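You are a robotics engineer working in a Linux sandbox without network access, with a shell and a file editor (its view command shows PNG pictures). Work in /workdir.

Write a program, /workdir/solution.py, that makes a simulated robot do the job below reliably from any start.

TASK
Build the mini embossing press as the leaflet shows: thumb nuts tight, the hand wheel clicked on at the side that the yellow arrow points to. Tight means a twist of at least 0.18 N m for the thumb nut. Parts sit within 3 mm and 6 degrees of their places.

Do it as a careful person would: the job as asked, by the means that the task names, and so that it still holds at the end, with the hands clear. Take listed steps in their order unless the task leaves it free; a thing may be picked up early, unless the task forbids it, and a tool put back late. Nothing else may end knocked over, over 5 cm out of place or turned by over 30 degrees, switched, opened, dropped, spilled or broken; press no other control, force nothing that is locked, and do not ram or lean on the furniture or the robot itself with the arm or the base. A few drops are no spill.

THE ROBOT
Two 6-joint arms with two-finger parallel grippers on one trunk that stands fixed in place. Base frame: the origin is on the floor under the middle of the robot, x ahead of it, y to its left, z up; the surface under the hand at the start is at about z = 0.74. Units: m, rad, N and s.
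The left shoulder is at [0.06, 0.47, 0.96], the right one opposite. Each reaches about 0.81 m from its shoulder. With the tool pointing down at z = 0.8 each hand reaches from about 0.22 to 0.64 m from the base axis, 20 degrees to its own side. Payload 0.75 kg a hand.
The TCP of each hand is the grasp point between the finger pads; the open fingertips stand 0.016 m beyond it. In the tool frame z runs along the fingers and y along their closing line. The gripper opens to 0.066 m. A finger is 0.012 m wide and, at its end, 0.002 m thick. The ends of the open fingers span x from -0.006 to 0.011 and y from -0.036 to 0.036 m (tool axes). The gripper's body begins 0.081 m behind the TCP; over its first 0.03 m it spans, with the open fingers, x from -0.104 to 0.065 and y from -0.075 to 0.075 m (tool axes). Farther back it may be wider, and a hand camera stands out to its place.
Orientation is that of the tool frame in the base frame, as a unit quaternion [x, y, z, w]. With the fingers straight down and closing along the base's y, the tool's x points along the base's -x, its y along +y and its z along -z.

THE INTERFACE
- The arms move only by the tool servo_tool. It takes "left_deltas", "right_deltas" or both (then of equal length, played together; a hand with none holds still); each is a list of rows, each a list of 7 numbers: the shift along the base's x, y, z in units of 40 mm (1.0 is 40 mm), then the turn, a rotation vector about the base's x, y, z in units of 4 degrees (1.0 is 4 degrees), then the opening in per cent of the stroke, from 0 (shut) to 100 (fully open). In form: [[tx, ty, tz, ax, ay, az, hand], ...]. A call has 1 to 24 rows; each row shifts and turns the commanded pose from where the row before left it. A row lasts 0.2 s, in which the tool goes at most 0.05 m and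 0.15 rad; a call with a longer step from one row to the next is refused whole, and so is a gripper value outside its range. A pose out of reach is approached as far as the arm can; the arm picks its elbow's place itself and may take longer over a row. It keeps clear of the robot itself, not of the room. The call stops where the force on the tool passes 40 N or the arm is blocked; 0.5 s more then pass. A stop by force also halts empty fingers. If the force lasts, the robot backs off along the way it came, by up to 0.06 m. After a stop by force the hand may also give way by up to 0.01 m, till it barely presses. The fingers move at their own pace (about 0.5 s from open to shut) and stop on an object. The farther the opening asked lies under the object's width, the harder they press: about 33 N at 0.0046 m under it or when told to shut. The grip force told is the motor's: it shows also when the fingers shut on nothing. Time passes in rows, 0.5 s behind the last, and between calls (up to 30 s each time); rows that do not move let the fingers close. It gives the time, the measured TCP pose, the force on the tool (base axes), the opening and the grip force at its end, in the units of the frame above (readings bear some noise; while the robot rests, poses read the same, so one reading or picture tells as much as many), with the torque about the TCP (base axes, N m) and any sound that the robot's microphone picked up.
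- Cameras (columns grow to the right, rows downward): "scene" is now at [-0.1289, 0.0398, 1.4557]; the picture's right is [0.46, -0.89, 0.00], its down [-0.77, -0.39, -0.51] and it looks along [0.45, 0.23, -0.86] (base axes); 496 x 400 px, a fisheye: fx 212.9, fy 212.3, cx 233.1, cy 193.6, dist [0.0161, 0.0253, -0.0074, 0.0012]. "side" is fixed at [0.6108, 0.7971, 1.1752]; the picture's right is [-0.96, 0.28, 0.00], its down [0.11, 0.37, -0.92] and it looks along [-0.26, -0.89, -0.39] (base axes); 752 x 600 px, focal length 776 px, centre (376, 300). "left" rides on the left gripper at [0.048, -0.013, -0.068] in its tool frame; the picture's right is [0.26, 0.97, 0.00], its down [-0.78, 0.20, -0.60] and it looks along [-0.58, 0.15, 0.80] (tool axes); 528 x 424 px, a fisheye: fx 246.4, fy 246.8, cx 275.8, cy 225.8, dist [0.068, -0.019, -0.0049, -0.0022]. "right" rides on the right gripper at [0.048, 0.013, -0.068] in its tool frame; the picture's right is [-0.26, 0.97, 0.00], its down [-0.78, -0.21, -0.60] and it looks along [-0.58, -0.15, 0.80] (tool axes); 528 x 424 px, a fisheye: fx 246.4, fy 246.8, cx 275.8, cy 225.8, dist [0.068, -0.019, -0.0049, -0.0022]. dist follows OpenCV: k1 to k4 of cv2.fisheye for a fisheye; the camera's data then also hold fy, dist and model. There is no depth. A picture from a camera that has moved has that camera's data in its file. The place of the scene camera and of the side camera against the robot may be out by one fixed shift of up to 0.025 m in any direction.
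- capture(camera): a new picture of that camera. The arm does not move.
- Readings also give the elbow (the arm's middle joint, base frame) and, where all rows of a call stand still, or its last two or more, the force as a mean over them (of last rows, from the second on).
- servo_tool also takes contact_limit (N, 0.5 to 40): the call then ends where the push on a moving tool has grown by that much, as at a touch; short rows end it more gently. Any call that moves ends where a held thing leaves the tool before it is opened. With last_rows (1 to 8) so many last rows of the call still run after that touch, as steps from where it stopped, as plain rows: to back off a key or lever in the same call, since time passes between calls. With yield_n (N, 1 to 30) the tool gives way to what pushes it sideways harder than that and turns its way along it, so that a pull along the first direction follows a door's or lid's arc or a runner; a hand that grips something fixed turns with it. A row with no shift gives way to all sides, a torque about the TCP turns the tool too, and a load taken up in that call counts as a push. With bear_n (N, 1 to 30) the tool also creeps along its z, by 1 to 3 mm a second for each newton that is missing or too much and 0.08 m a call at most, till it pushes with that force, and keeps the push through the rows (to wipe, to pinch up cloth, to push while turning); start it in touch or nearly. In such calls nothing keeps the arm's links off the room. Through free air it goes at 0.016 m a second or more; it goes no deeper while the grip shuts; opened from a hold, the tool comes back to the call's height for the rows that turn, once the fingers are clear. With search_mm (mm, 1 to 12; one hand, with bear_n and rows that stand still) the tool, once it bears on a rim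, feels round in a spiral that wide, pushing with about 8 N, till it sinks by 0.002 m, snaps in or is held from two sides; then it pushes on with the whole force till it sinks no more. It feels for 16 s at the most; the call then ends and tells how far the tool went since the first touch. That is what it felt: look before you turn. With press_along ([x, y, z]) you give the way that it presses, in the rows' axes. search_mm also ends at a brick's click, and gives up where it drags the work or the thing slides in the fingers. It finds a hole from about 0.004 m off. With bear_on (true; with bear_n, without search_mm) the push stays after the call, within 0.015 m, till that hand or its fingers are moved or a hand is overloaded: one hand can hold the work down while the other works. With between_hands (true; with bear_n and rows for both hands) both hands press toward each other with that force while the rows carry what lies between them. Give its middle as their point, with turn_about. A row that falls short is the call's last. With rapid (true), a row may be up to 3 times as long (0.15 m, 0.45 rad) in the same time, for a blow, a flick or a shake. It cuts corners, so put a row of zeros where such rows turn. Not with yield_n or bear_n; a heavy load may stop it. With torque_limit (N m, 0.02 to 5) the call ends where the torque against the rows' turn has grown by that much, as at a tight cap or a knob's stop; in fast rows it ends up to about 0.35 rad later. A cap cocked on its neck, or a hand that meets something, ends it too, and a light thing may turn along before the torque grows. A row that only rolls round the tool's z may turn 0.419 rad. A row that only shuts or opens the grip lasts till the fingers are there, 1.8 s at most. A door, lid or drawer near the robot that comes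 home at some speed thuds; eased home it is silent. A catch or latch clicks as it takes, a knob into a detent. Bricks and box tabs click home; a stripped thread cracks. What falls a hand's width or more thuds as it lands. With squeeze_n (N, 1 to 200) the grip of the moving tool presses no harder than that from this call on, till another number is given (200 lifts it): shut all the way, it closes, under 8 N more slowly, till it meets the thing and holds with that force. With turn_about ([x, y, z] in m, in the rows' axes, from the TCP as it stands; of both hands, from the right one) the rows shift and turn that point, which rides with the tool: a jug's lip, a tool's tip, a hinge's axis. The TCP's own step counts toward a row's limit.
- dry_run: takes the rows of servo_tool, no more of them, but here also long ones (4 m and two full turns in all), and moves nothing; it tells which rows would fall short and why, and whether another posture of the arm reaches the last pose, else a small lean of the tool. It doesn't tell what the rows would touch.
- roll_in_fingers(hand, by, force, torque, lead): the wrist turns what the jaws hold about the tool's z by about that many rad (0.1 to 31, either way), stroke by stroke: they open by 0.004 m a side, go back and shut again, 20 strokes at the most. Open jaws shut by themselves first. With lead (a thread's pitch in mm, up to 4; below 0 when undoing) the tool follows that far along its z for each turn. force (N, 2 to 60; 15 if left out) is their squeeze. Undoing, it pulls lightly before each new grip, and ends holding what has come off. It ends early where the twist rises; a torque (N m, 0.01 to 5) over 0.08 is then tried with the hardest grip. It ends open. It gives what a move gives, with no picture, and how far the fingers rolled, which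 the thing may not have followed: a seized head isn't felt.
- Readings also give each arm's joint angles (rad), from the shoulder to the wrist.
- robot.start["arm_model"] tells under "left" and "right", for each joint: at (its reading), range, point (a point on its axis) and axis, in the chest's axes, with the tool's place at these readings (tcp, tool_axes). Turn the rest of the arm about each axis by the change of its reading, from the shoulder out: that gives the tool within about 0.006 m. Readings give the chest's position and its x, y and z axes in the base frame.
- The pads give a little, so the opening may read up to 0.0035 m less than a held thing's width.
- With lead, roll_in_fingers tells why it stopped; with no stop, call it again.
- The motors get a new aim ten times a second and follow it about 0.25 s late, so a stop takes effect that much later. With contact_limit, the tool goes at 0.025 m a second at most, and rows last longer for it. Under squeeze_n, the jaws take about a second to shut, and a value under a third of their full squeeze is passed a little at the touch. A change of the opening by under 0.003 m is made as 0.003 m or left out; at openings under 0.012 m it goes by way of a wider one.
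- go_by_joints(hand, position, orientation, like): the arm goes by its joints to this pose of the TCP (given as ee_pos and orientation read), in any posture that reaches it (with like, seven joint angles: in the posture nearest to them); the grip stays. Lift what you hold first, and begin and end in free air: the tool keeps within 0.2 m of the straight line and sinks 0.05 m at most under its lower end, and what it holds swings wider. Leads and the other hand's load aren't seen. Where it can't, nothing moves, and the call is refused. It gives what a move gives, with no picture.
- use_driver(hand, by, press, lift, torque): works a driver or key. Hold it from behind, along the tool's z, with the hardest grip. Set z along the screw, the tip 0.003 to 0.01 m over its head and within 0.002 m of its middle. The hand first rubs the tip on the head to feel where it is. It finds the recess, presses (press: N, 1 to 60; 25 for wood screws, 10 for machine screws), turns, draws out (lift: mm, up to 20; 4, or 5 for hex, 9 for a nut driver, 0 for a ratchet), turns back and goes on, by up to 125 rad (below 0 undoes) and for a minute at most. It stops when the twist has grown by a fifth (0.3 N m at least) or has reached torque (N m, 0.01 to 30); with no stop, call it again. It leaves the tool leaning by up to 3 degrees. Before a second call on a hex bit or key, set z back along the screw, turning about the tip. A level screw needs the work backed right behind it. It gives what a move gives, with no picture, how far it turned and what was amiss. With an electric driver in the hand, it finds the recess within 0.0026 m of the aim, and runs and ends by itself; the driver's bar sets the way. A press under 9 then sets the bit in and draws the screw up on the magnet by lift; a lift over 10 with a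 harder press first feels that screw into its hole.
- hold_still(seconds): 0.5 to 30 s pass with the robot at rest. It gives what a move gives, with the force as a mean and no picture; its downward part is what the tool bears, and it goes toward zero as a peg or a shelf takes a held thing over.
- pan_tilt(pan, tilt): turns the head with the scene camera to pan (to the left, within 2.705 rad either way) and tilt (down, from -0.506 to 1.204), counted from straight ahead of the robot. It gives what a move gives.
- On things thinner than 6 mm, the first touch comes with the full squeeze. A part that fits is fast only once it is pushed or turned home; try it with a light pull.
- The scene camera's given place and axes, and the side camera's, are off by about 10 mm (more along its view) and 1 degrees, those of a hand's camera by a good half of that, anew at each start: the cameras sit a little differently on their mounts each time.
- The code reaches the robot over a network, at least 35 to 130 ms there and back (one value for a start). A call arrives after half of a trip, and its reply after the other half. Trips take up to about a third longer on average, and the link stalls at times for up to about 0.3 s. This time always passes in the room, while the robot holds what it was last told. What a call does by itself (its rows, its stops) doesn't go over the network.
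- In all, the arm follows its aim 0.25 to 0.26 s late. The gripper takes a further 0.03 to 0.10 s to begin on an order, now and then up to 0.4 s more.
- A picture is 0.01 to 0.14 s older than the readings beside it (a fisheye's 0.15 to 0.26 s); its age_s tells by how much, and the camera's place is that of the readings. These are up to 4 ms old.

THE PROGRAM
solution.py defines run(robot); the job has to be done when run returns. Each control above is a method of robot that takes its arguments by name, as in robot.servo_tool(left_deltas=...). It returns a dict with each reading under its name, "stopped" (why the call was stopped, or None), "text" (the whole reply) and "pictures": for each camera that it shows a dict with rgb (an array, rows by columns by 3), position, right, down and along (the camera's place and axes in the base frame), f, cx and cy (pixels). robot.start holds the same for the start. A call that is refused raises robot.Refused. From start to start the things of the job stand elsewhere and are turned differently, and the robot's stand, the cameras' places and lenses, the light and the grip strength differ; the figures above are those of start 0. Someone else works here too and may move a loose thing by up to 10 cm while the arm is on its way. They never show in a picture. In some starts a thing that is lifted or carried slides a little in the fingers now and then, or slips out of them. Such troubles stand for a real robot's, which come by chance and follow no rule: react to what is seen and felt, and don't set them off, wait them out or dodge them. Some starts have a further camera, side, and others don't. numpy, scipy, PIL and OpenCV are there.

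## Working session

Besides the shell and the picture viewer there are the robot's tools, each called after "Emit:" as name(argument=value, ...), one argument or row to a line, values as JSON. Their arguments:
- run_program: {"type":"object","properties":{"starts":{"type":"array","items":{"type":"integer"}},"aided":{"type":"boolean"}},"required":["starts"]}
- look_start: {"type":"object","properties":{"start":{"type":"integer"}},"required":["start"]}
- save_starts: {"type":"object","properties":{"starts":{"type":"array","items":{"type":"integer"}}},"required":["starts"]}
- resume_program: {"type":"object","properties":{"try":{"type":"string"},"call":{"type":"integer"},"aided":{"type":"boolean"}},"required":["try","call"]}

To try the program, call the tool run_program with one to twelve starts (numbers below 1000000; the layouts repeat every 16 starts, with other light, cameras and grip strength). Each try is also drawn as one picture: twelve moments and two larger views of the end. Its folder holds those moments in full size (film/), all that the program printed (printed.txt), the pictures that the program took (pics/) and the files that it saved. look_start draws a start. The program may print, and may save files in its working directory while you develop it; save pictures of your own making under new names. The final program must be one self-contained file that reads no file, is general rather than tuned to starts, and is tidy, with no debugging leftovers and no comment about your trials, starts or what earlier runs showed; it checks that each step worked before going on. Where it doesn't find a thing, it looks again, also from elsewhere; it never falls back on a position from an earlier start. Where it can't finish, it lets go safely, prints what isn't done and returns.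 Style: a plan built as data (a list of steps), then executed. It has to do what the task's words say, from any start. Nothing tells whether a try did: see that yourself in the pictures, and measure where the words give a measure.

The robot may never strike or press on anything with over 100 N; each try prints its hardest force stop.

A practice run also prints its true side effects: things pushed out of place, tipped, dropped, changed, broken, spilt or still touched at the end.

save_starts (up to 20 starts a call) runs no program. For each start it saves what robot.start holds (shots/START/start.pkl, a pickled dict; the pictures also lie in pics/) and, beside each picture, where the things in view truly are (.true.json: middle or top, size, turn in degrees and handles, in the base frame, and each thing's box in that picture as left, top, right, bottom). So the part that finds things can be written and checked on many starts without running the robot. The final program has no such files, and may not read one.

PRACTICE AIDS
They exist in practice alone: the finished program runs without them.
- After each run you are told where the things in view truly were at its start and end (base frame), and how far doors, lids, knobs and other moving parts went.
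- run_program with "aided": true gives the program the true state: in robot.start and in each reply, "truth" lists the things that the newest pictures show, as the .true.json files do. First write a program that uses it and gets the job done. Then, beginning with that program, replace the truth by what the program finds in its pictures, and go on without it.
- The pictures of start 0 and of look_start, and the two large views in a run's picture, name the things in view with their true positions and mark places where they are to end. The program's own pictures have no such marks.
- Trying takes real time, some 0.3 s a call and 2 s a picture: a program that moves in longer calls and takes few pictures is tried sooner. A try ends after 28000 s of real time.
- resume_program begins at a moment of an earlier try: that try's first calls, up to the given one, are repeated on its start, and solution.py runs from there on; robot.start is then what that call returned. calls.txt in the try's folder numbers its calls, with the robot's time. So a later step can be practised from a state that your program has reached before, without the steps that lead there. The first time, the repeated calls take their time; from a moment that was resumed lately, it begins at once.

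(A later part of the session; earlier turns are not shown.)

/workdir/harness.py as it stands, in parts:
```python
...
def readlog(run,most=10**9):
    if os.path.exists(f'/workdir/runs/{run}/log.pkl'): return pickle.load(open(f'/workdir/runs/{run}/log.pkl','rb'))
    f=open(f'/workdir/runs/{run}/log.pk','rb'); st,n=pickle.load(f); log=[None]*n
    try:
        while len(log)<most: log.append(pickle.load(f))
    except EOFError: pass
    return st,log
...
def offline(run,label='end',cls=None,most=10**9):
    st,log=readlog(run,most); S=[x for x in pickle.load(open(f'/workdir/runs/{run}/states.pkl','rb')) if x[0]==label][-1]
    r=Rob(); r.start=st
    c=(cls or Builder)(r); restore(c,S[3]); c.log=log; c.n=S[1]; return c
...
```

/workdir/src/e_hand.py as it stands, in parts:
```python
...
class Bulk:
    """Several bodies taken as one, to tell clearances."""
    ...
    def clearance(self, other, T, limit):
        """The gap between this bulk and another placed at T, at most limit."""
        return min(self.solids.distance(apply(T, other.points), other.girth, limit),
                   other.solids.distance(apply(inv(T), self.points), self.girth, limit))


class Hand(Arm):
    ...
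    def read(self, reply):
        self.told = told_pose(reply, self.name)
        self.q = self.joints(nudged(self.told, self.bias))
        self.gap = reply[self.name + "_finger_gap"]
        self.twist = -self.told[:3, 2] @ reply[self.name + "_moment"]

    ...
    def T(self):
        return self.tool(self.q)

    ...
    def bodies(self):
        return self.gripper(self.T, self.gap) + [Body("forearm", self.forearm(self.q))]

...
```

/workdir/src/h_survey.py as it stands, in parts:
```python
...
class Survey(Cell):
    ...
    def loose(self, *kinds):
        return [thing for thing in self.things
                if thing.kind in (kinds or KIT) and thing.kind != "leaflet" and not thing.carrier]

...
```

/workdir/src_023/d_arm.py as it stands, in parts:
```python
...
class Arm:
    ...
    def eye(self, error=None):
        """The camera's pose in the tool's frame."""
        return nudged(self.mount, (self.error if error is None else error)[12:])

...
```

```bash
cd /workdir; cat lg.py; python lg.py 024_start64 712 737 right; grep -n -B12 -A12 "STOPPED 72" runs/024_start64/notes.txt | cut -c1-260 | head -70
```

```text
import pickle,numpy as np,sys
np.set_printoptions(precision=3,suppress=True,linewidth=200)
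exec(open('harness.py').read().split('NOTES=')[0])
st,log=readlog(sys.argv[1]); a0,a1=int(sys.argv[2]),int(sys.argv[3]); h=sys.argv[4]
for i,e in enumerate(log):
    if a0<=i<=a1 and e and e[0]!='capture':
        n,a,r=e
        print(i,{k[:7]:(len(v) if isinstance(v,list) else v) for k,v in a.items()},np.array(r[h+'_ee_pos'])*1000,round(r[h+'_joint angles'][6],2),np.array(r[h+'_moment']),np.array(r[h+'_wrist_force']),r[h+'_finger_gap'],r[h+'_grip_force'],round(r['t'],1))
712 {'right_d': 2, 'squeeze': 200} [ 440.7 -104.9  770.9] 1.97 [-0.17  0.21  0.15] [-1.3 -1.5  2.3] 0.0243 33.0 1581.3
713 {'right_d': 6} [ 439.1 -104.7  803.5] 2.02 [ 0.15 -0.2  -0.1 ] [ 0.6  0.4 -6.1] 0.0243 32.8 1583.1
715 {'right_d': 24} [310.7 118.8 818.6] 2.59 [-0.05 -0.02  0.02] [ -7.2 -14.4   0.2] 0.0243 33.1 1589.3
716 {'right_d': 4} [314.9 123.6 797.7] 2.59 [-0.15  0.2   0.07] [-2.  -3.8  1.7] 0.0243 33.1 1590.7
718 {'right_d': 6} [316.3 118.4 773.2] 2.62 [-0.18  0.2   0.08] [1.2 3.2 2.8] 0.0243 32.9 1592.7
719 {'right_d': 6} [317.6 120.2 771. ] 2.61 [-0.19  0.2   0.05] [1.4 2.7 7.1] 0.0243 32.5 1594.5
720 {'right_d': 5, 'squeeze': 200} [317.7 119.7 771. ] 2.61 [ 0.07  0.07 -0.03] [ 0.4  0.6 -1. ] 0.0324 0.0 1596.3
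721 {'right_d': 7} [302.8 108.5 777.3] 2.56 [-0.06  0.16  0.07] [ -5.2 -10.1   1.4] 0.0324 0.1 1597.8
722 {'left_de': 3} [302.8 108.7 777.3] 2.56 [-0.08  0.09  0.05] [-5.2 -9.4  0.7] 0.0324 0.0 1599.0
723 {'right_d': 3} [302.9 109.7 778.1] 2.58 [0.75 0.58 0.  ] [ -4.6  -7.3 -11.1] 0.0324 0.0 1600.2
724 {'right_d': 5, 'squeeze': 200} [303.1 109.8 778.2] 2.58 [0.72 0.76 0.1 ] [ -6.4 -12.4 -10.2] 0.0324 0.1 1601.8
725 {'right_d': 7} [298.6 105.2 776.7] 2.53 [0.02 0.22 0.19] [ -6.9 -12.8   0.5] 0.0324 0.0 1603.1
726 {'right_d': 24} [288.5  95.4 777.3] 2.53 [ 0.    0.18 -0.07] [ 1.9  4.  -1.2] 0.0324 0.1 1605.2
727 {'left_de': 17} [288.9  95.5 777.1] 2.53 [-0.06  0.12  0.02] [0.2 0.  1.1] 0.0324 0.1 1609.3
729 {'left_de': 18} [289.   95.5 777.1] 2.53 [-0.01  0.12  0.  ] [ 1.  -0.5 -0.6] 0.0324 0.0 1613.7
731 {'left_de': 7} [289.3  95.6 777.1] 2.53 [-0.06  0.13 -0.03] [-0.6  0.2  0.4] 0.0324 0.0 1615.9
733 {'right_d': 24} [281.   86.7 777.5] 2.51 [-0.19  0.16 -0.01] [ 0.3 -1.7  1.4] 0.0324 0.1 1617.5
734 {'left_de': 24} [281.8  87.3 777.1] 2.5 [-0.15  0.15 -0.02] [ 1.2  1.5 -0.4] 0.0324 0.1 1623.0
735 {'left_de': 20} [281.9  87.2 776.9] 2.5 [-0.13  0.13  0.05] [0.3 1.3 0.4] 0.0324 0.2 1627.6
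737 {'left_de': 17} [282.1  87.1 776.8] 2.5 [-0.08  0.11  0.  ] [-0.2  0.6  1.1] 0.0324 0.1 1632.5
435-  seated [-0.04 -1.17  0.28] [ 0.2  -0.51 -0.  ]
436-MARK 14 705 1559.9 cpu 116 00:46 275
437-STEP nut (27, 48, 95.5) ['right18', 'left0'] 3.29 1560 705
438-  locate nut 0.93 0.93 [-0.05 -0.25 -0.01] [-0.21  0.13  0.  ] False
439-   trim [-0.33 -0.46  0.29] [-0.    0.08  0.08]
440-  locate nut 0.92 0.92 [-0.16  0.22  0.04] [-0.35  0.26  0.01] False
441-   trim [0.34 1.8  0.32] [-0.02 -0.03 -0.35]
442-   trim [-0.53  0.96  0.2 ] [-0.18  0.11 -0.17]
443-  gap 24.3 25.6
444-  locate nut 0.82 0.82 [0.56 0.43 0.94] [-2.06 -0.03  0.02] False
445-  locate nut 0.79 0.79 [0.14 0.12 0.52] [-0.29 -0.02  0.  ] False
446-   trim [ 0.68 -0.15  0.1 ] [ 0.37 -0.35 -0.08]
447:   STOPPED 722 stopped in row 5 (right hand): the force on the tool passed its limit at 40 N (the readings are from after the stop); the commanded pose is now the measured one
448-TROUBLE stopped in row 5 (right hand): the force on the tool passed its limit at 40 N (the readings are from after the stop); the commanded pose is now the measured one 722  in slide     self.follow(hand, hand.line(hand.T, T, speed))     ~~~~~~~~~~~^^^^^^^
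449:   STOPPED 726 stopped in row 4 (right hand): the force on the tool passed its limit at 40 N (the readings are from after the stop); the commanded pose is now the measured one
450:   STOPPED 727 stopped in row 4 (right hand): the force on the tool passed its limit at 40 N (the readings are from after the stop); the commanded pose is now the measured one
451-   STOPPED 734 stopped in row 4 (right hand): the force on the tool passed its limit at 40 N (the readings are from after the stop); the commanded pose is now the measured one
452-  lacking {'wheel': 1, 'nut': 1}
453-  lacking {'wheel': 1} 5
454-  lacking {} 19
455-STEP nut (27, 48, 95.5) ['left1'] 0.26 1731 777
456-  locate nut 0.9 0.9 [-0.16 -0.8   0.03] [ 0.84 -0.03  0.03] False
457-   trim [ 0.08 -0.47 -0.63] [-0.25  0.09 -0.62]
458-  locate nut 0.88 0.88 [-0.26  0.37  0.39] [1.36 0.74 0.05] False
459-   trim [-0.69  0.43  0.6 ] [ 0.4   0.2  -0.18]
460-  gap 24.0 25.6
461-  locate nut 0.79 0.79 [-0.2  1.2  0.1] [ 0.61 -0.    0.01] False
462-  locate nut 0.74 0.74 [-0.13  0.49 -0.47] [ 1.54  0.3  -0.  ] False
```

```bash
cd /workdir; cat src/h_survey.py src/d_arm.py
```

```text
# ---------------------------------------------------------------- the first survey

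TABLE_LOW, TABLE_HIGH = np.array([0.2, -0.62]), np.array([0.72, 0.62])
LEVEL = np.diag(1 / np.array([0.05, 0.05, 1e-5, 1e-5, 1e-5, 0.2]) ** 2)


def levelled(T, z):
    return pose([*T[:2, 3], z], about(2, np.arctan2(T[1, 0], T[0, 0])))


class Survey(Cell):
    """Finds the things on the table, and with them how the arms and their cameras truly stand."""

    def glimpse_base(self):
        """Where the head camera roughly sees the base."""
        for pan in (0, 0.35, -0.35):
            self.command("pan_tilt", pan=pan, tilt=0.9)
            view = View(self.robot.capture(camera="scene")["pictures"]["scene"])
            for guess in guesses_at("base", [view], TABLE_LOW, TABLE_HIGH, [], 1):
                return guess.T[:3, 3]
        raise Trouble("the base is not in sight")

    def balance(self, views, place):
        """Take each camera's colours against the grey of the board round the base."""
        points = ground(place - 0.17, place + 0.17, BOARD_TOP).reshape(-1, 3)
        for hand in self.hands:
            own = [view for view in views if view.arm is hand]
            rgb = np.concatenate([view.smooth()[view.cell(view.project(points[view.sees(points)]))] for view in own])
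            hand.grey = np.median(rgb[(np.abs(tones(rgb, USUAL_GREY)) < [0.25, 0.15, 0.6]).all(1)], 0)
            for view in own:
                view.sort_colours(hand.grey)

    def adjust(self, views, bodies, reaches):
        """Fit arms, views and bodies together. The first body stays level at its height."""
        for reach in reaches:
            for body in bodies:
                body.loosen(10 * MM, 0.2)
            bodies[0].info = LEVEL
            sightings = fit(views, bodies, self.hands + views + bodies, [reach], self.things)
            for view in views:
                self.mask_fingers(view, 1 * MM)
        return sightings

    def calibrate(self, place):
        """Look at the base from many sides until both arms' errors are known. Returns the pictures."""
        views, sights = [], {}
        for _ in range(3):
            for hand in self.hands:
                if sum(view.arm is hand for view in sights) < 4:
                    self.park(self.other(hand))
                    taken = [view.q for view in views if view.arm is hand]
                    views += self.tour(hand, self.lookouts[hand].varied(place + 0.02 * Z, 0.12, 0.33, 7, taken))
            self.balance(views, place)
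            for view in views:
                self.mask_fingers(view, 5 * MM)
                for seen in find("base", 1, [view], place - 0.17, place + 0.17, []) if view not in sights else []:
                    sights[view] = seen.T
        if any(sum(view.arm is hand for view in sights) < 2 for hand in self.hands):
            raise Trouble("a hand camera does not find the base")
        poses = list(sights.values())
        base = Body("base", levelled(min(poses, key=lambda T: sum(apart(T, U)[0] for U in poses)), BOARD_TOP + 16 * MM))
        self.things = [base]
        for view, T in sights.items():
            T = min(T, T @ pose(R=about(2, np.pi)), key=lambda U: apart(U, base.T)[1])
            view.T = base.T @ inv(T) @ view.T
        for shift, turn in ((20 * MM, 5 * DEG), (3 * MM, 1 * DEG), (0.2 * MM, 0.05 * DEG)):
            for view in sights:
                view.info = sigmas(shift, turn)
            self.adjust(list(sights), [base], [4])
        for view in views:
            view.T = view.arm.camera(view.q)
        self.adjust(views, [base], [8, 5, 3, 2])
        self.things = [right_way_round(base, views, [])]
        return views

    def cover(self, low, high, views, wanted):
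        """More pictures, until every spot of an area has been in about that many from near by."""
        points = ground(low, high, BOARD_TOP + 0.02)[::10, ::10].reshape(-1, 3)

        def worth(distance):
            return np.clip((0.42 - distance) / 0.14, 0, 1)

        lack = np.full(len(points), float(wanted))
        for view in views:
            lack -= view.sees(points) * worth(np.linalg.norm(points - view.T[:3, 3], axis=1))
        offers, chosen = {}, {hand: [] for hand in self.hands}
        for hand, lookouts in self.lookouts.items():
            offers[hand] = np.array([worth(distance) * (margin > 0.08)
                                     for distance, margin in map(lookouts.sight, points)], np.float32).T
        for _ in range(14):
            gains = {hand: offer @ np.maximum(lack, 0) ** 2 for hand, offer in offers.items()}
            hand = max(gains, key=lambda hand: gains[hand].max())
            if gains[hand].max() < 0.05 * len(points):
                break
            best, cameras = gains[hand].argmax(), self.lookouts[hand].cameras[:, :3, 3]
            chosen[hand].append(self.lookouts[hand].q[best])
            lack = lack - offers[hand][best]
            offers[hand][np.linalg.norm(cameras - cameras[best], axis=1) < 0.07] = 0
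        return [view for hand, postures in chosen.items() for view in self.tour(hand, postures)]

    def known(self, kind):
        return [thing for thing in self.things if thing.kind == kind]

    def loose(self, *kinds):
        return [thing for thing in self.things
                if thing.kind in (kinds or KIT) and thing.kind != "leaflet" and not thing.carrier]

    def besides(self, *bodies):
        """The things that may hide others."""
        return [thing for thing in self.things if thing.kind != "board" and thing not in bodies]

    def lacking(self):
        return {kind: count - len(self.known(kind)) for kind, count in KIT.items() if len(self.known(kind)) < count}

    def find_lacking(self, views, low, high, level=BOARD_TOP):
        for kind, count in self.lacking().items():
            beyond = 0.3 * X[:2] * (kind == "leaflet")
            self.things += find(kind, count, views, low + beyond, high + beyond, self.besides(), level)

    def find_board(self, views):
        for board in find("board", 1, views, self.low - 0.05, self.high + 0.05, self.things):
            board.T = levelled(board.T, BOARD_TOP)
            board.T = board.T @ pose(R=about(2, np.pi * (board.T[0, 0] < 0)))
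            self.things.insert(0, board)
            self.adjust(views, self.things, [6, 4, 2])
            self.things.append(Body("cradles", board.T))
            self.things[-1].ride(board)

    def survey(self, step):
        """Calibrate the arms and find all the parts."""
        for hand in self.hands:
            self.park(hand)
        place = self.glimpse_base()
        for lookouts in self.lookouts.values():
            lookouts.update(place[0] + 0.07)
        views = self.calibrate(place)
        self.base = self.things[0]
        place = self.base.T[:3, 3]
        for lookouts in self.lookouts.values():
            lookouts.update(place[0] + 0.07)
        self.low, self.high = place[:2] - [0.24, 0.43], place[:2] + [0.19, 0.43]
        for wanted in (2.5, 4, 5.5):
            views += self.cover(self.low, self.high, views, wanted)
            if not self.known("board"):
                self.find_board(views)
            self.find_lacking(views, self.low, self.high)
            self.adjust(views, [thing for thing in self.things if not thing.carrier], [4, 3, 2, 2])
            if self.known("board") and not self.lacking():
                break
        if not self.known("board"):
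            raise Trouble("the board is not in sight")
        for lookouts in self.lookouts.values():
            lookouts.update(place[0] + 0.1)

    def find_press(self, views):
        """Find the press again, with all that it carries, wherever it has got to."""
        base, others = self.base, self.besides(self.base, *self.base.riders)
        before = base.T
        guesses = [levelled(guess.T @ pose(R=about(2, turn)), before[2, 3]) for turn in (0, np.pi)
                   for guess in guesses_at("base", views, before[:2, 3] - 0.2, before[:2, 3] + 0.2, others, 12)]
        best, least = before, 0
        for T in [before] + [T for T in guesses if apart(T, before)[1] < 1.2]:
            base.put(T)
            quality = confirm(base.loosen(20 * MM, [0.02, 0.02, 0.3]), views, others)
            if quality > least:
                best, least = base.T, quality
            if quality > CLEARLY_SEEN:
                break
        base.put(best if least > SEEN else before)

    def take_stock(self, seats=()):
        """Look over the table again, and find afresh whatever is no longer where it was.
        A part that has gone may also have fallen into one of these seats, or on the press."""
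        views = self.cover(self.low, self.high, [], 3)
        self.find_press(views)
        for part in self.loose():
            others = self.besides(part)
            if confirm(part.loosen(4 * MM, 0.15), views, others) < SURE or not plausible(part, others):
                self.things.remove(part)
        note("  lacking", self.lacking())
        for wanted in (4.5, 6, 7.5):
            for kind, place in seats:
                part = Body(kind, self.base.T @ place).loosen(3 * MM, 0.05)
                if kind in self.lacking() and confirm(part, views, self.besides()) > SURE and plausible(part, self.things):
                    self.things.append(part)
            self.find_lacking(views, self.low - 0.06, self.high + 0.06)
            for height in (0, 36 * MM, 90 * MM):
                place = self.base.T[:3, 3]
                self.find_lacking(views, place[:2] - 0.11, place[:2] + 0.11, place[2] + height)
            note("  lacking", self.lacking(), len(views))
            if set(self.lacking()) <= {"leaflet"}:
                break
            views += self.cover(self.low - 0.04, self.high + 0.04, views, wanted)
# ---------------------------------------------------------------- one arm's geometry

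TOOL_AT_ZERO = np.array([[0.0, 0, 1], [0, 1, 0], [-1, 0, 0]])
DOWN = np.diag([-1.0, 1, -1])
ERROR_SIGMAS = np.r_[[0.01, 0.01, 0.01, 0.06, 0.06, 0.02], [0.025, 0.025, 0.012], [0.005, 0.005, 0.08],
                     [0.008] * 3, [0.008] * 3]


def about(axis, a):
    """Rotation matrices about a coordinate axis, for an angle or an array of them."""
    a = np.asarray(a, float)
    R = np.zeros(a.shape + (3, 3))
    i, j = (axis + 1) % 3, (axis + 2) % 3
    R[..., axis, axis] = 1
    R[..., i, i] = R[..., j, j] = np.cos(a)
    R[..., j, i] = np.sin(a)
    R[..., i, j] = -np.sin(a)
    return R


def told_pose(reply, hand):
    return pose(reply[hand + "_ee_pos"], Rotation.from_quat(reply[hand + "_orientation"]).as_matrix())


class Arm:
    """Six joints: waist, shoulder, elbow, and a wrist that rolls, pitches and rolls.

    `chain` and `joints` convert between joint angles and the pose that the robot tells.
    `tool` and `solve` do the same for the true pose in the world, using `error`: the joints'
    offsets, a shift and turn of the arm's foot, and a shift and turn of the camera on its mount.
    These are learnt from the pictures of the survey."""

    size = len(ERROR_SIGMAS)
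    info = np.diag(1 / ERROR_SIGMAS ** 2)

    def __init__(self, start, hand):
        model = start["arm_model"][hand]
        used = [i for i, (low, high) in enumerate(model["range"]) if high > low]
        points = np.array(model["point"])[used]
        self.limits = np.array(model["range"])[used]
        self.sense = np.sign(model["axis"][used[0]][2])
        self.shoulder = points[1] + start["chest position"]
        upper = points[2] - points[1]
        self.upper, self.fore = np.linalg.norm(upper), np.linalg.norm(points[4] - points[2])
        self.hand = np.linalg.norm(model["tcp"] - points[4])
        heading = about(2, self.sense * model["at"][used[0]]) @ X
        self.crook = np.arctan2(upper @ heading, upper[2]) - model["at"][used[1]]
        self.side = 1 if hand == "left" else -1
        self.mount = pose(np.array([47.52, -12.56 * self.side, -67.82]) * MM,
                          about(2, (90 - 14.81 * self.side) * DEG) @ about(0, -36.63 * DEG))
        self.error = np.zeros(self.size)
        self.grey = USUAL_GREY

    def chain(self, q, places=False):
        waist = about(2, self.sense * q[0])
        fore = waist @ about(1, q[1] + q[2] - np.pi / 2)
        rolled = fore @ about(0, self.sense * q[3])
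        R = rolled @ about(1, q[4]) @ about(0, self.sense * q[5]) @ TOOL_AT_ZERO
        elbow = self.shoulder + waist @ about(1, q[1] + self.crook) @ Z * self.upper
        wrist = elbow + fore[:, 0] * self.fore
        T = pose(wrist + R[:, 2] * self.hand, R)
        if not places:
            return T
        axes = np.array([Z * self.sense, waist[:, 1], waist[:, 1], fore[:, 0] * self.sense,
                         rolled[:, 1], R[:, 2] * self.sense])
        return T, np.array([self.shoulder, self.shoulder, elbow, wrist, wrist, wrist]), axes

    def jacobian(self, q):
        T, places, axes = self.chain(q, True)
        return np.vstack([cross(axes, T[:3, 3] - places).T, axes.T])

    def joints(self, T):
        """Joint angles for one told pose or many, elbow up and wrist pitched down; NaN out of reach."""
        R = T[..., :3, :3]
        wrist = T[..., :3, 3] - R[..., 2] * self.hand - self.shoulder
        heading = np.arctan2(wrist[..., 1], wrist[..., 0])
        span = np.linalg.norm(wrist, axis=-1)
        with np.errstate(invalid="ignore"):
            lift = np.arccos((span ** 2 + self.upper ** 2 - self.fore ** 2) / (2 * span * self.upper))
            bend = np.arccos((span ** 2 - self.upper ** 2 - self.fore ** 2) / (2 * self.upper * self.fore))
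        lean = np.arccos(wrist[..., 2] / span) - lift
        fore = about(2, heading) @ about(1, lean + bend - np.pi / 2)
        W = np.swapaxes(fore, -1, -2) @ R @ TOOL_AT_ZERO.T
        return np.stack([self.sense * heading, lean - self.crook, bend + self.crook,
                         self.sense * np.arctan2(W[..., 1, 0], -W[..., 2, 0]),
                         np.arccos(np.clip(W[..., 0, 0], -1, 1)),
                         self.sense * np.arctan2(W[..., 0, 1], W[..., 0, 2])], -1)

    def foot(self, error):
        R = rot(error[9:12])
        return pose(self.shoulder + error[6:9] - R @ self.shoulder, R)

    def tool(self, q, error=None):
        error = self.error if error is None else error
        return self.foot(error) @ self.chain(q + error[:6])

    def solve(self, T):
        return self.joints(inv(self.foot(self.error)) @ T) - self.error[:6]

    def eye(self, error=None):
        """The camera's pose in the tool's frame."""
        return nudged(self.mount, (self.error if error is None else error)[12:])

    def camera(self, q, error=None):
        return self.tool(q, error) @ self.eye(error)

    def comfort(self, q):
        """How far (rad) the joints are from their stops, a straight elbow and a straight wrist."""
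        room = np.minimum(q - self.limits[:, 0], self.limits[:, 1] - q).min(-1)
        room = np.minimum(room, np.minimum(q[..., 2] - self.crook - 0.35, q[..., 4] - 0.2))
        return np.nan_to_num(np.minimum(room, 1.75 - np.abs(q[..., 3])), nan=-1)

    def sway(self, q):
        """How the camera's pose changes with `error`."""
        foot = self.foot(self.error)
        _, places, axes = self.chain(q + self.error[:6], True)
        places, axes, at = apply(foot, places), axes @ foot[:3, :3].T, self.camera(q)[:3, 3]
        J = np.zeros((6, self.size))
        J[:, :6] = np.vstack([cross(axes, at - places).T, axes.T])
        J[:, 6:12] = np.eye(6)
        J[:3, 9:12] = cross(np.eye(3), at - places[0]).T
        J[:3, 12:15] = J[3:, 15:] = self.tool(q)[:3, :3]
        return J

    def tie(self):
        return self.error, [(self, np.eye(self.size))]

    def move(self, step):
        self.error = self.error + step
```

```bash
cd /workdir; cat > t80.py <<'E'
import pickle,numpy as np,sys
np.set_printoptions(precision=3,suppress=True,linewidth=200)
exec(open('harness.py').read().split('NOTES=')[0])
st,log=readlog(sys.argv[1],740)
for i in range(715,728):
    n,a,r=log[i]
    if n=='capture': continue
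    print(i,r['right_joint angles'],r['right_elbow'],r['left_ee_pos'],r['stopped'])
    if i in (721,725): print(np.array(a['right_deltas'])); print(r['text'][:1500])
E
python t80.py 024_start64; ls runs/024_start64 runs/024_start64/film; cat pv.py
```

```text
715 [1.091, 1.014, 0.0, 0.777, 0.286, 1.058, 2.594] [0.1919, -0.2159, 1.0679] [0.3263, 0.3749, 1.0037] None
716 [1.091, 1.068, 0.0, 0.742, 0.286, 1.031, 2.592] [0.1949, -0.211, 1.052] [0.3263, 0.3749, 1.0037] None
718 [1.093, 1.101, 0.0, 0.75, 0.26, 1.005, 2.616] [0.1962, -0.208, 1.0422] [0.3262, 0.375, 1.0037] None
719 [1.093, 1.1, 0.0, 0.764, 0.262, 0.976, 2.611] [0.195, -0.209, 1.043] [0.3262, 0.375, 1.0037] None
720 [1.093, 1.1, 0.0, 0.764, 0.258, 0.977, 2.611] [0.195, -0.209, 1.043] [0.3261, 0.375, 1.0038] None
721 [1.103, 1.033, 0.0, 0.871, 0.272, 0.972, 2.557] [0.19, -0.2129, 1.0629] [0.3264, 0.3749, 1.0038] stopped in row 5 (right hand): the force on the tool passed its limit at 40 N (the readings are from after the stop); the commanded pose is now the measured one
[[ 0.039 -0.026  0.302  0.165 -0.066 -0.021 49.394]
 [-0.008 -0.106  0.234 -0.002 -0.002 -0.002 49.394]
 [-0.028 -0.131  0.222 -0.084  0.05   0.023 49.394]
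 [-0.008 -0.103  0.234 -0.001 -0.     0.001 49.394]
 [-0.005 -0.061  0.14  -0.    -0.     0.001 49.394]
 [-0.002 -0.025  0.058 -0.     0.     0.001 49.394]
 [ 0.     0.     0.     0.     0.     0.    49.394]]
t: 1597.8
left_ee_pos: [0.3264, 0.3749, 1.0038]
left_orientation: [0.206, 0.978, -0.038, -0.004]
left_wrist_force: [1.7, -1.5, 1.5]
left_moment: [0.1, 0.19, 0.0]
left_finger_gap: 0.0402
left_grip_force: 0.0
left_joint angles: [0.29, -0.23, 0.0, 2.012, 0.077, 1.363, -0.143]
left_elbow: [0.0498, 0.4731, 1.2662]
right_ee_pos: [0.3028, 0.1085, 0.7773]
right_orientation: [0.699, 0.692, 0.095, -0.151]
right_wrist_force: [-5.2, -10.1, 1.4]
right_moment: [-0.06, 0.16, 0.07]
right_finger_gap: 0.0324
right_grip_force: 0.1
right_joint angles: [1.103, 1.033, 0.0, 0.871, 0.272, 0.972, 2.557]
right_elbow: [0.19, -0.2129, 1.0629]
right joints allow a turn about the tool's z of: [0.349, -5.585]
chest position: [-0.0001, 0.0001, 0.96]
chest axes: [[1.0, 0.0, 0.0], [0.0, 1.0, 0.0], [0.0, 0.0, 1.0]]
head pan, tilt: [0.0, 0.901]
stops so far: 1, the hardest at 40 N
stopped in row 5 (right hand): the force on the tool passed its limit at 40 N (the readings are from after the stop); the commanded pose is now the measured one
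722 [1.103, 1.033, 0.0, 0.871, 0.274, 0.972, 2.559] [0.19, -0.2129, 1.0618] [0.3267, 0.3749, 1.0026] None
723 [1.103, 1.04, 0.0, 0.855, 0.274, 0.984, 2.576] [0.1897, -0.2119, 1.0611] [0.3268, 0.3749, 1.0027] None
724 [1.103, 1.04, 0.0, 0.853, 0.272, 0.984, 2.581] [0.1897, -0.2119, 1.0611] [0.3269, 0.3749, 1.0027] None
725 [1.105, 1.026, 0.0, 0.885, 0.276, 0.984, 2.532] [0.1888, -0.2129, 1.065] [0.327, 0.3749, 1.0027] stopped in row 4 (right hand): the force on the tool passed its limit at 40 N (the readings are from after the stop); the commanded pose is now the measured one
[[ 0.019 -0.052  0.291  0.086 -0.013  0.009 49.394]
 [-0.    -0.095  0.238  0.001 -0.     0.004 49.394]
 [-0.    -0.095  0.238  0.001 -0.     0.005 49.394]
 [-0.    -0.095  0.238  0.001 -0.     0.006 49.394]
 [-0.    -0.057  0.143  0.001  0.     0.004 49.394]
 [-0.    -0.024  0.06   0.     0.     0.002 49.394]
 [ 0.     0.     0.     0.     0.     0.    49.394]]
t: 1603.1
left_ee_pos: [0.327, 0.3749, 1.0027]
left_orientation: [0.206, 0.978, -0.037, -0.006]
left_wrist_force: [-2.4, 1.2, -1.7]
left_moment: [-0.06, -0.08, 0.02]
left_finger_gap: 0.0402
left_grip_force: 0.1
left_joint angles: [0.29, -0.225, 0.0, 2.011, 0.077, 1.363, -0.141]
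left_elbow: [0.0509, 0.473, 1.2661]
right_ee_pos: [0.2986, 0.1052, 0.7767]
right_orientation: [0.691, 0.702, 0.088, -0.149]
right_wrist_force: [-6.9, -12.8, 0.5]
right_moment: [0.02, 0.22, 0.19]
right_finger_gap: 0.0324
right_grip_force: 0.0
right_joint angles: [1.105, 1.026, 0.0, 0.885, 0.276, 0.984, 2.532]
right_elbow: [0.1888, -0.2129, 1.065]
right joints allow a turn about the tool's z of: [0.524, -5.585]
chest position: [0.0, 0.0001, 0.96]
chest axes: [[1.0, 0.0, -0.0001], [0.0, 1.0, 0.0], [0.0001, 0.0, 1.0]]
head pan, tilt: [0.0, 0.901]
stops so far: 2, the hardest at 40 N
stopped in row 4 (right hand): the force on the tool passed its limit at 40 N (the readings are from after the stop); the commanded pose is now the measured one
726 [1.108, 1.026, 0.0, 0.873, 0.279, 1.07, 2.534] [0.188, -0.2131, 1.0638] [0.327, 0.3748, 1.0028] stopped in row 4 (right hand): the force on the tool passed its limit at 40 N (the readings are from after the stop); the commanded pose is now the measured one
727 [1.108, 1.026, 0.0, 0.873, 0.278, 1.066, 2.534] [0.188, -0.2131, 1.0638] [0.4451, 0.3001, 0.9222] None
runs/024_start64:
calls.txt
film
film.png
log.pk
notes.txt
pics
printed.txt
solution.py
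states.pkl

runs/024_start64/film:
00_0s.png
01_52s.png
02_104s.png
03_206s.png
04_317s.png
05_502s.png
06_720s.png
07_988s.png
08_1221s.png
09_1513s.png
10_1767s.png
11_2145s.png
# pv.py run i j k ... : montage of the pictures of these calls
import pickle,sys,numpy as np,cv2
from PIL import Image
exec(open('harness.py').read().split('NOTES=')[0])
st,log=readlog(sys.argv[1]); ims=[]
for i in map(int,sys.argv[2:]):
    while log[i][0]!='capture': i+=1
    p=list(log[i][2]['pictures'].values())[0]; im=np.ascontiguousarray(np.array(p['rgb'],np.uint8)[::-1,::-1]); cv2.putText(im,f"{i} {log[i][1]['camera']}",(3,16),0,0.55,(255,255,0),1,cv2.LINE_AA); ims.append(cv2.resize(im,(528,424)))
cols=min(len(ims),3 if len(ims)!=4 else 2); W=np.zeros((424*((len(ims)+cols-1)//cols),528*cols,3),np.uint8)
for n,im in enumerate(ims): W[n//cols*424:n//cols*424+424,n%cols*528:n%cols*528+528]=im
Image.fromarray(W).save('v/a.png')
```

```bash
cd /workdir; cat src/b_shapes.py | sed -n 1,182p
```

```text
# ---------------------------------------------------------------- the parts, in millimetres

# Each colour as logarithms of red / green, blue / green and brightness, against the grey board:
# their means, their spreads and their correlations.
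PALETTE = {
    "teal": ((-0.70, 0.01, -0.40), (0.096, 0.022, 0.26), (-0.21, -0.18, 0.12)),
    "cream": ((0.01, -0.09, 0.17), (0.066, 0.032, 0.22), (-0.75, -0.65, 0.54)),
    "brass": ((0.26, -0.90, -0.66), (0.090, 0.220, 0.31), (-0.70, -0.74, 0.52)),
    "pink": ((0.69, 0.26, -0.35), (0.110, 0.058, 0.36), (0.55, -0.45, 0.10)),
    "black": ((0.04, 0.00, -1.05), (0.038, 0.025, 0.33), (0.10, -0.14, -0.10)),
    "steel": ((0.04, 0.00, -0.18), (0.169, 0.024, 0.33), (0.19, -0.39, -0.03)),
    "yellow": ((0.05, -0.84, 0.01), (0.059, 0.143, 0.20), (-0.77, -0.34, 0.37)),
    "wood": ((0.18, -0.31, -0.10), (0.054, 0.041, 0.24), (-0.66, -0.61, 0.49)),
    "board": ((0.00, 0.00, 0.07), (0.021, 0.012, 0.17), (0.20, -0.28, -0.14)),
    "wall": ((0.86, 0.11, -0.64), (0.063, 0.032, 0.24), (-0.20, -0.55, 0.24)),
}
COLOURS = list(PALETTE)
# What a colour may be taken for in shade or glare, and how much that still counts.
MISTAKEN = (("pink", "wall", 0.35), ("brass", "yellow", 0.5), ("brass", "wood", 0.1), ("brass", "cream", 0.1))
SIDES = (-1, 1)
STUDS = [(i * 27, j * 48) for j in SIDES for i in SIDES]
STUD_TOP = 95.3
PLATE = np.array([86, 68]) * MM


def rounded(x, y, r):
    """Outline of a rectangle with round corners."""
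    return [(sx * (x - r) + r * np.cos(a), sy * (y - r) + r * np.sin(a))
            for k, (sx, sy) in enumerate(((1, 1), (-1, 1), (-1, -1), (1, -1)))
            for a in (k + np.linspace(0, 1, 5)) * np.pi / 2]


def board_shape():
    """Origin on top, in the middle."""
    s = Shape("board", 8)
    s.box((-160, -330, -9), (160, 330, 0))
    return s.done()


def furniture_shape():
    """The table and the beam that carries the arms, in the robot's frame."""
    s = Shape("wood", 5000)
    s.box((150, -1000, 700), (1200, 1000, TABLE_TOP / MM))
    s.box((-200, -700, 700), (150, 700, 900))
    return s.done()


def cradles_shape():
    """The wooden rails on the board, in the board's frame."""
    s = Shape("wood", 4)
    for side in SIDES:
        for x, y, dx, dy, height in ((85, -160 + side * 26, 35, 4, 17), (-101 + side * 17, 195, 3, 30, 7),
                                     (-101 + side * 17, -185, 3, 30, 7), (-25 + side * 25, -273, 3, 14, 9)):
            s.box((x - dx, y - dy, 0), (x + dx, y + dy, height))
    return s.done()


def leaflet_shape():
    s = Shape("cream", 10)
    s.box((0, -210, 0), (1, 210, 297))
    return s.done()


def base_shape():
    """Origin on top of the plate. The arrow points along -y."""
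    s = Shape("teal", 4)
    s.prism(rounded(86, 68, 10), 2, -15.5, 0, 1.5)
    s.block((-85, -67, -15.5), (85, 67, 0))
    for x, y in STUDS:
        s.rod((x, y, 0), (x, y, STUD_TOP - 1), 3, 0, (True, False), "steel")
        s.circle((x, y, STUD_TOP), Z, 3, 1.2, colour="steel")
    for x in (-65, -33, 33, 65):
        s.rod((x, 0, 0), (x, 0, 16), 4, 1.2, colour="steel")
    arrow = [(5.1, -33.8), (5.1, -47.8), (12.6, -47.8), (0, -63.1), (-12.6, -47.8), (-5.1, -47.8), (-5.1, -33.8)]
    for a, b in zip(arrow, arrow[1:] + arrow[:1]):
        s.line((a[0] - 63, a[1], 0), (b[0] - 63, b[1], 0), Z, Z, 0, MARK, "yellow")
    return s.done()


def frame_shape():
    s = Shape("teal", 3)
    x, y, z, slot, floor = 36.9, 9.1, 78, 6.44, 14
    s.prism([(0, -x), (z, -x), (z, -slot), (floor, -slot), (floor, slot), (z, slot), (z, x), (0, x)], 1, -y, y, 1)
    s.block((-x, -y, 0), (-slot, y, z))
    s.block((slot, -y, 0), (x, y, z))
    s.block((-slot, -y, 0), (slot, y, floor))
    for side in SIDES:
        s.circle((side * 27, 0, z), Z, 3.65, kind=MARK)
        s.circle((side * 27, 0, 0), -Z, 3.65, kind=MARK)
    return s.done()


def block_shape():
    s = Shape("brass", 1.8)
    s.box((-5.85, -9.55, -12.25), (5.85, 9.55, 12.25), 0.6)
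    s.box((-10.3, 9.55, -8.2), (10.3, 11.96, 8.2), 0.6)
    s.box((-10.3, -11.96, -8.2), (10.3, -9.55, 8.2), 0.6)
    return s.done()


def bed_shape():
    s = Shape("cream", 3)
    s.box((-29, -26, 0), (29, 26, 35.7), 2)
    for side in SIDES:
        s.circle((side * 16, 0, 35.7), Z, 4.5, kind=MARK)
        s.circle((side * 16, 0, 0), -Z, 4.5, kind=MARK)
    return s.done()


def roller_shape(colour, shafts, spigot=None):
    s = Shape(colour, axle=Y)
    s.rod(-Y * 33.7, Y * 33.7, 16, 0.7)
    for side, end in zip((-Y, Y), shafts):
        s.rod(side * 33.7, side * 38, 8.5, 0.3, (False, True), "steel")
        s.rod(side * 38, side * end, 5.92, 0.4, (False, True), "steel")
    if spigot:
        s.rod(-Y * shafts[0], -Y * spigot, 4.35, 0.5, (False, True))
    return s.done()


def bridge_shape():
    s = Shape("cream", 3)
    s.prism(rounded(37.2, 58.3, 5.4), 2, 0, 10, 1.2)
    s.block((-37.2, -58.3, 0), (37.2, 58.3, 10))
    s.box((-6.6, -14.9, 7), (6.6, 14.9, 24.7), 2)
    for side in SIDES:
        s.box((-5.65, side * 48 - 7.7, -19), (5.65, side * 48 + 7.7, 2), 0.7)
    for x, y in STUDS:
        s.circle((x, y, 10), Z, 3.6, kind=MARK)
        s.circle((x, y, 0), -Z, 3.6, kind=MARK)
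    return s.done()


def nut_shape():
    s = Shape("pink", 2, axle=Z)
    s.rod(-Z * 3.2, Z * 7.5, 12.5)
    s.rod(-Z * 7.5, -Z * 3.2, 7, 0.3, (True, False))
    for side in (Z, -Z):
        s.circle(side * 7.5, side, 2.95, kind=MARK)
    return s.done()


def wheel_shape():
    """Origin at the mouth of the bore, which opens towards +y."""
    s = Shape("pink", axle=Y)
    s.rod(-Y * 28, -Y * 8.1, 26.7, 0.5)
    s.rod(-Y * 8.1, 0 * Y, 11, 0.5, (False, True))
    s.circle(0 * Y, Y, 4.76, kind=MARK)
    return s.done()


def finger_shape():
    """The finger on the tool's +y side, with the gripper shut."""
    s = Shape("black", 4)
    cuts = ((16, -1, 9.5, 0, 2), (0, -6.5, 12, 1.7, 9), (-20, -14, 16, 3.7, 17), (-38, -21, 22, 5.1, 25.5),
            (-52, -26, 30, 6.1, 27), (-74, -22, 22, 7.5, 27))
    for end, root in zip(cuts, cuts[1:]):
        s.taper(root, end)
    return s.done()


def palm_shape():
    """The left gripper behind its fingers; the right one is its mirror image."""
    s = Shape("black", 12)
    for low, high in (((-19, -76, -98), (19, 76, -74)), ((-38, -22, -132), (14, 22, -86)),
                      ((-114, -23, -135), (-38, 23, -95)), ((19, -29, -92), (62, -3, -72)),
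                      ((-42, -42, -230), (42, 42, -132))):
        s.box(low, high)
    return s.done()


def forearm_shape():
    """Origin at the wrist, x away from the elbow."""
    s = Shape("black", 25)
    s.box((-330, -38, -38), (35, 38, 38))
    return s.done()


SHAPES = dict(furniture=furniture_shape(), board=board_shape(), cradles=cradles_shape(), leaflet=leaflet_shape(), base=base_shape(),
              frame=frame_shape(), block=block_shape(), bed=bed_shape(), rubber=roller_shape("black", (56, 56)),
              steel=roller_shape("steel", (63.6, 56), 76.2), bridge=bridge_shape(), nut=nut_shape(),
              wheel=wheel_shape(), finger=finger_shape(), palm=palm_shape(), forearm=forearm_shape())
```

View /workdir/runs/024_start64/film/09_1513s.png

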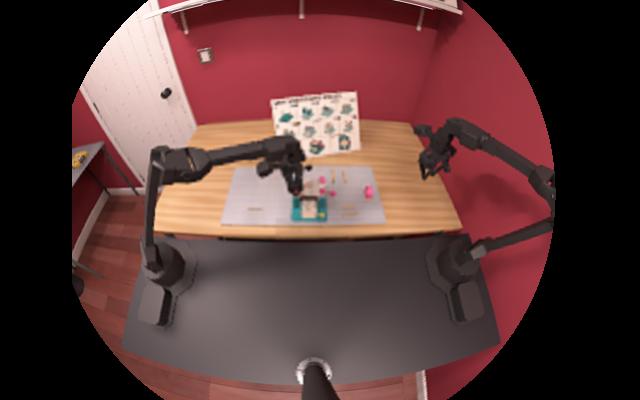

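```bash
cd /workdir; cat dev.py; cat > t81.py <<'E'
from dev import *
c=offline('024_start64',14,most=740)
print(c.base.T)
for t in c.loose(): print(t.kind,t.T[:3,3]*1000)
h=c.hands[1]
for i in (719,720,721,726,733):
    h.read(c.log[i][2]); print(i,h.T[:3,3]*1000); print(h.T[:3,:3])
    for b in h.bodies():
        print(' ',b.kind,[(t.kind,round(1000*Bulk([t]).clearance(Bulk([b]),np.eye(4),0.05),1)) for t in [c.furniture]+c.things if Bulk([t]).clearance(Bulk([b]),np.eye(4),0.05)<0.04])
E
OMP_NUM_THREADS=1 python t81.py; python pv.py 024_start64 714 717 728 730 732 736
```

```text
# development helpers
import pickle, time, glob, sys, json, os
for f in sorted(glob.glob('/workdir/src/*.py')):
    if os.path.basename(f)[0] in os.environ.get('MODS','abcdefghijklmnop'): exec(compile(open(f).read(),f,'exec'))
np.set_printoptions(precision=2,suppress=True,linewidth=200)
from PIL import Image
def load(run):
    st,log=readlog(run); out=[]; last=st
    for i,(n,a,r) in enumerate(log):
        if 'left_ee_pos' in r: last=r
        for h,p in r.get('pictures',{}).items(): out.append(dict(i=i,name=h,pic=p,read=last,truth=r.get('truth')))
    return st,out
def draw(view,sightings,scale=2,box=None,flip=True):
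    im=cv2.resize(view.image.astype(np.uint8),None,fx=scale,fy=scale,interpolation=cv2.INTER_CUBIC)
    def P(u): return tuple(int(round(v)) for v in ((u+0.5)*scale-0.5)*16)
    for s in sightings:
        if s.view is not view or s.body is None or not len(s.k): continue
        e=s.errors()[0]; U=view.project(apply(s.body.T,s.place))
        for u,f,w,r in zip(U,s.found,s.strength,e):
            ok=abs(r)<1.2 and w>0.3
            cv2.circle(im,P(u),int(16*scale*0.28),(0,255,0) if ok else (255,0,0),-1,cv2.LINE_AA,4)
    if box is not None:
        (x,y),h=box; x,y,h=int(x*scale),int(y*scale),int(h*scale); im=cv2.copyMakeBorder(im,h*2,h*2,h*2,h*2,cv2.BORDER_CONSTANT)[max(y+h,0):y+3*h,max(x+h,0):x+3*h]
    return np.ascontiguousarray(im[::-1,::-1]) if flip else im
def mont(ims,cols,out,size=None,labels=None):
    if size: ims=[cv2.resize(i,(size,int(size*i.shape[0]/i.shape[1])),interpolation=cv2.INTER_AREA) for i in ims]
    h=max(i.shape[0] for i in ims); w=max(i.shape[1] for i in ims); W=np.zeros((h*((len(ims)+cols-1)//cols),w*cols,3),np.uint8)
    for n,i in enumerate(ims):
        i=i.copy()
        if labels: cv2.putText(i,str(labels[n]),(3,14),0,0.45,(255,255,0),1,cv2.LINE_AA)
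        W[n//cols*h:n//cols*h+i.shape[0],n%cols*w:n%cols*w+i.shape[1]]=i
    Image.fromarray(W).save(out)
def zoom(view,body,sightings,size=390,margin=1.15):
    U=view.project(apply(body.T,body.shape.hull)); U=U[view.valid[view.cell(U)]]
    if not len(U): return np.zeros((size,size,3),np.uint8)
    c=(U.min(0)+U.max(0))/2; h=max((U.max(0)-U.min(0)).max()/2*margin,20)
    return cv2.resize(draw(view,sightings,max(2,int(np.ceil(size/2/h))),(c,h)),(size,size),interpolation=cv2.INTER_AREA)
def greymask(v):
    s=cv2.GaussianBlur(v.image,(0,0),1.5)+4
    g=(np.abs(np.log(s[...,0]/s[...,2])-0.08)<0.2)&(np.abs(np.log(s[...,1]/s[...,2]))<0.15)&(s.mean(2)>60)
    return cv2.erode(g.astype(np.uint8),np.ones((5,5)))>0
STARTS=(0,2,3,4,5,6,7,8,11,13,14,15)
def survey(s):
    st,P=load(f'009_start{s}'); H={h:Hand(st,h) for h in HANDS}; V=[]
    for p in P:
        h=H[p['name']]; h.read(p['read']); V.append(View(p['pic'],h)); V[-1].gap=h.gap
    return st,H,V
NAMES={'side frame':'frame','bearing block':'block','feed bed':'bed','rubber roller':'rubber','steel roller':'steel','top bridge':'bridge','thumb nut':'nut','hand wheel':'wheel','grey project board':'board','press base':'base'}
def score(ss):
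    a=np.sum([s.support() for s in ss]+[(0,0,0)],0); return a[0]/(a[1]+1e-9),a[0]
def gripper(T,gap,name):
    M=np.diag([1.,-1,1,1]); f=pose(Y*gap/2)
    return [Body('finger',T@f),Body('finger',T@M@f),Body('palm',T if name=='left' else T@M)]
def hide(v,grow=1*MM):
    v.hiders=[b.solids(grow) for b in gripper(v.arm.tool(v.q),v.gap,v.arm.name)[:2]]
def calibrated(s):
    st,H,V=survey(s); E,B=pickle.load(open(f'/workdir/cal/{s}.pkl','rb'))
    for h,e in zip(H.values(),E): h.error=e
    for v in V: v.T=v.arm.camera(v.q); hide(v)
    return st,H,V,[Body(k,T,sigmas(2*MM,.1)) for k,T in B]
def bestviews(V,b,B,n): return sorted(V,key=lambda v:-Edges(v,b,B).k.size/np.linalg.norm(v.T[:3,3]-b.middle())**2)[:n]

def whiten(H,V,board):
    rng=np.random.default_rng(0); pts=apply(board.T,np.c_[rng.uniform(-.15,.15,1500),rng.uniform(-.32,.32,1500),np.zeros(1500)])
    for h in H.values():
        c=np.concatenate([v.smooth[v.cell(v.project(pts[v.sees(pts)]))] for v in V if v.arm is h]); h.grey=np.median(c,0)
    for v in V: v.sort_colours(v.arm.grey)
def chart(series,title='',w=250,h=170):
    im=np.full((h,w,3),255,np.uint8); al=np.concatenate([np.ravel(s) for s in series]); lo,hi=np.nanmin(al),np.nanmax(al); hi+=1e-9
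    y=lambda v:h-8-(v-lo)/(hi-lo)*(h-26)
    if lo<0<hi: cv2.line(im,(0,int(y(0))),(w,int(y(0))),(190,190,190))
    for s,c in zip(series,[(0,0,255),(230,120,0),(0,160,0),(200,0,200),(0,0,0),(0,180,180)]):
        cv2.polylines(im,[np.c_[np.linspace(4,w-4,len(s)),y(np.array(s))].astype(np.int32)],False,c,1,cv2.LINE_AA)
    cv2.putText(im,f'{title} {lo:.1f}..{hi:.1f}',(3,12),0,0.4,(0,0,0),1,cv2.LINE_AA); cv2.rectangle(im,(0,0),(w-1,h-1),(0,0,0)); return im
exec(open('/workdir/harness.py').read().replace("if __name__!='dev' else None","if 0 else None"))
[[ 1.    0.01  0.    0.39]
 [-0.01  1.    0.01  0.  ]
 [-0.   -0.01  1.    0.77]
 [ 0.    0.    0.    1.  ]]
wheel [ 427.64 -225.32  776.49]
nut [437.53 -94.73 757.  ]
719 [314.49 125.36 767.13]
[[ 0.    1.    0.  ]
 [ 0.94 -0.    0.35]
 [ 0.35  0.   -0.94]]
  finger [('furniture', np.float64(11.8)), ('board', np.float64(2.8)), ('base', np.float64(15.0)), ('bridge', np.float64(17.7)), ('nut', np.float64(27.7)), ('block', np.float64(18.9)), ('rubber', np.float64(28.5)), ('steel', np.float64(25.9)), ('frame', np.float64(12.1))]
  finger [('furniture', np.float64(11.8)), ('board', np.float64(2.8)), ('base', np.float64(24.6))]
  palm [('base', np.float64(12.6)), ('frame', np.float64(17.2)), ('bridge', np.float64(8.1)), ('bed', np.float64(10.9)), ('nut', np.float64(14.8)), ('nut', np.float64(6.9)), ('block', np.float64(17.3)), ('rubber', np.float64(30.3)), ('steel', np.float64(17.2)), ('frame', np.float64(10.1))]
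  forearm [('nut', np.float64(33.4))]
720 [314.6  124.87 767.15]
[[-0.    1.    0.  ]
 [ 0.94  0.    0.35]
 [ 0.35  0.   -0.94]]
  finger [('furniture', np.float64(11.9)), ('board', np.float64(2.9)), ('base', np.float64(14.9)), ('bridge', np.float64(17.5)), ('nut', np.float64(27.5)), ('block', np.float64(16.4)), ('rubber', np.float64(25.5)), ('steel', np.float64(25.1)), ('frame', np.float64(12.0))]
  finger [('furniture', np.float64(11.8)), ('board', np.float64(2.8)), ('base', np.float64(24.6))]
  palm [('base', np.float64(12.3)), ('frame', np.float64(16.8)), ('bridge', np.float64(7.9)), ('bed', np.float64(11.3)), ('nut', np.float64(14.4)), ('nut', np.float64(6.9)), ('block', np.float64(17.5)), ('rubber', np.float64(30.1)), ('steel', np.float64(17.1)), ('frame', np.float64(9.8))]
  forearm [('nut', np.float64(33.4))]
721 [299.92 113.49 773.21]
[[-0.05  1.   -0.02]
 [ 0.94  0.05  0.33]
 [ 0.33 -0.01 -0.94]]
  finger [('furniture', np.float64(17.7)), ('board', np.float64(8.7)), ('base', np.float64(13.9)), ('bridge', np.float64(10.8)), ('bed', np.float64(38.2)), ('nut', np.float64(20.8)), ('block', np.float64(26.7)), ('rubber', np.float64(39.0)), ('steel', np.float64(24.8)), ('frame', np.float64(8.3))]
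  finger [('furniture', np.float64(17.9)), ('board', np.float64(7.9)), ('base', np.float64(26.2))]
  palm [('base', np.float64(9.3)), ('frame', np.float64(21.9)), ('bridge', np.float64(4.7)), ('bed', np.float64(22.7)), ('nut', np.float64(19.8)), ('nut', np.float64(1.0)), ('block', np.float64(18.6)), ('rubber', np.float64(33.6)), ('steel', np.float64(14.5)), ('frame', np.float64(8.8))]
  forearm [('nut', np.float64(35.9))]
726 [286.48  99.92 772.62]
[[-0.08  0.99 -0.08]
 [ 0.96  0.1   0.25]
 [ 0.26 -0.05 -0.96]]
  finger [('furniture', np.float64(16.0)), ('board', np.float64(7.0)), ('base', np.float64(15.8)), ('bridge', np.float64(16.3)), ('bed', np.float64(30.8)), ('nut', np.float64(21.4)), ('block', np.float64(36.1)), ('steel', np.float64(34.9)), ('frame', np.float64(13.4))]
  finger [('furniture', np.float64(17.9)), ('board', np.float64(21.4)), ('base', np.float64(34.0))]
  palm [('base', np.float64(6.3)), ('frame', np.float64(26.0)), ('bridge', np.float64(0.8)), ('bed', np.float64(31.0)), ('nut', np.float64(22.9)), ('nut', np.float64(-0.7)), ('block', np.float64(17.2)), ('rubber', np.float64(33.4)), ('steel', np.float64(16.2)), ('frame', np.float64(4.3))]
  forearm [('nut', np.float64(39.0))]
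733 [279.49  90.95 772.46]
[[-0.11  0.99 -0.11]
 [ 0.97  0.13  0.2 ]
 [ 0.22 -0.08 -0.97]]
  finger [('furniture', np.float64(15.2)), ('board', np.float64(6.2)), ('base', np.float64(10.7)), ('bridge', np.float64(19.3)), ('bed', np.float64(25.8)), ('nut', np.float64(23.1)), ('steel', np.float64(38.9)), ('frame', np.float64(16.0))]
  finger [('furniture', np.float64(18.1)), ('board', np.float64(28.0)), ('base', np.float64(39.0))]
  palm [('base', np.float64(4.8)), ('frame', np.float64(26.0)), ('bridge', np.float64(-1.2)), ('bed', np.float64(33.5)), ('nut', np.float64(23.0)), ('nut', np.float64(-0.1)), ('block', np.float64(18.6)), ('rubber', np.float64(32.9)), ('steel', np.float64(19.7)), ('frame', np.float64(1.8))]
  forearm []
```

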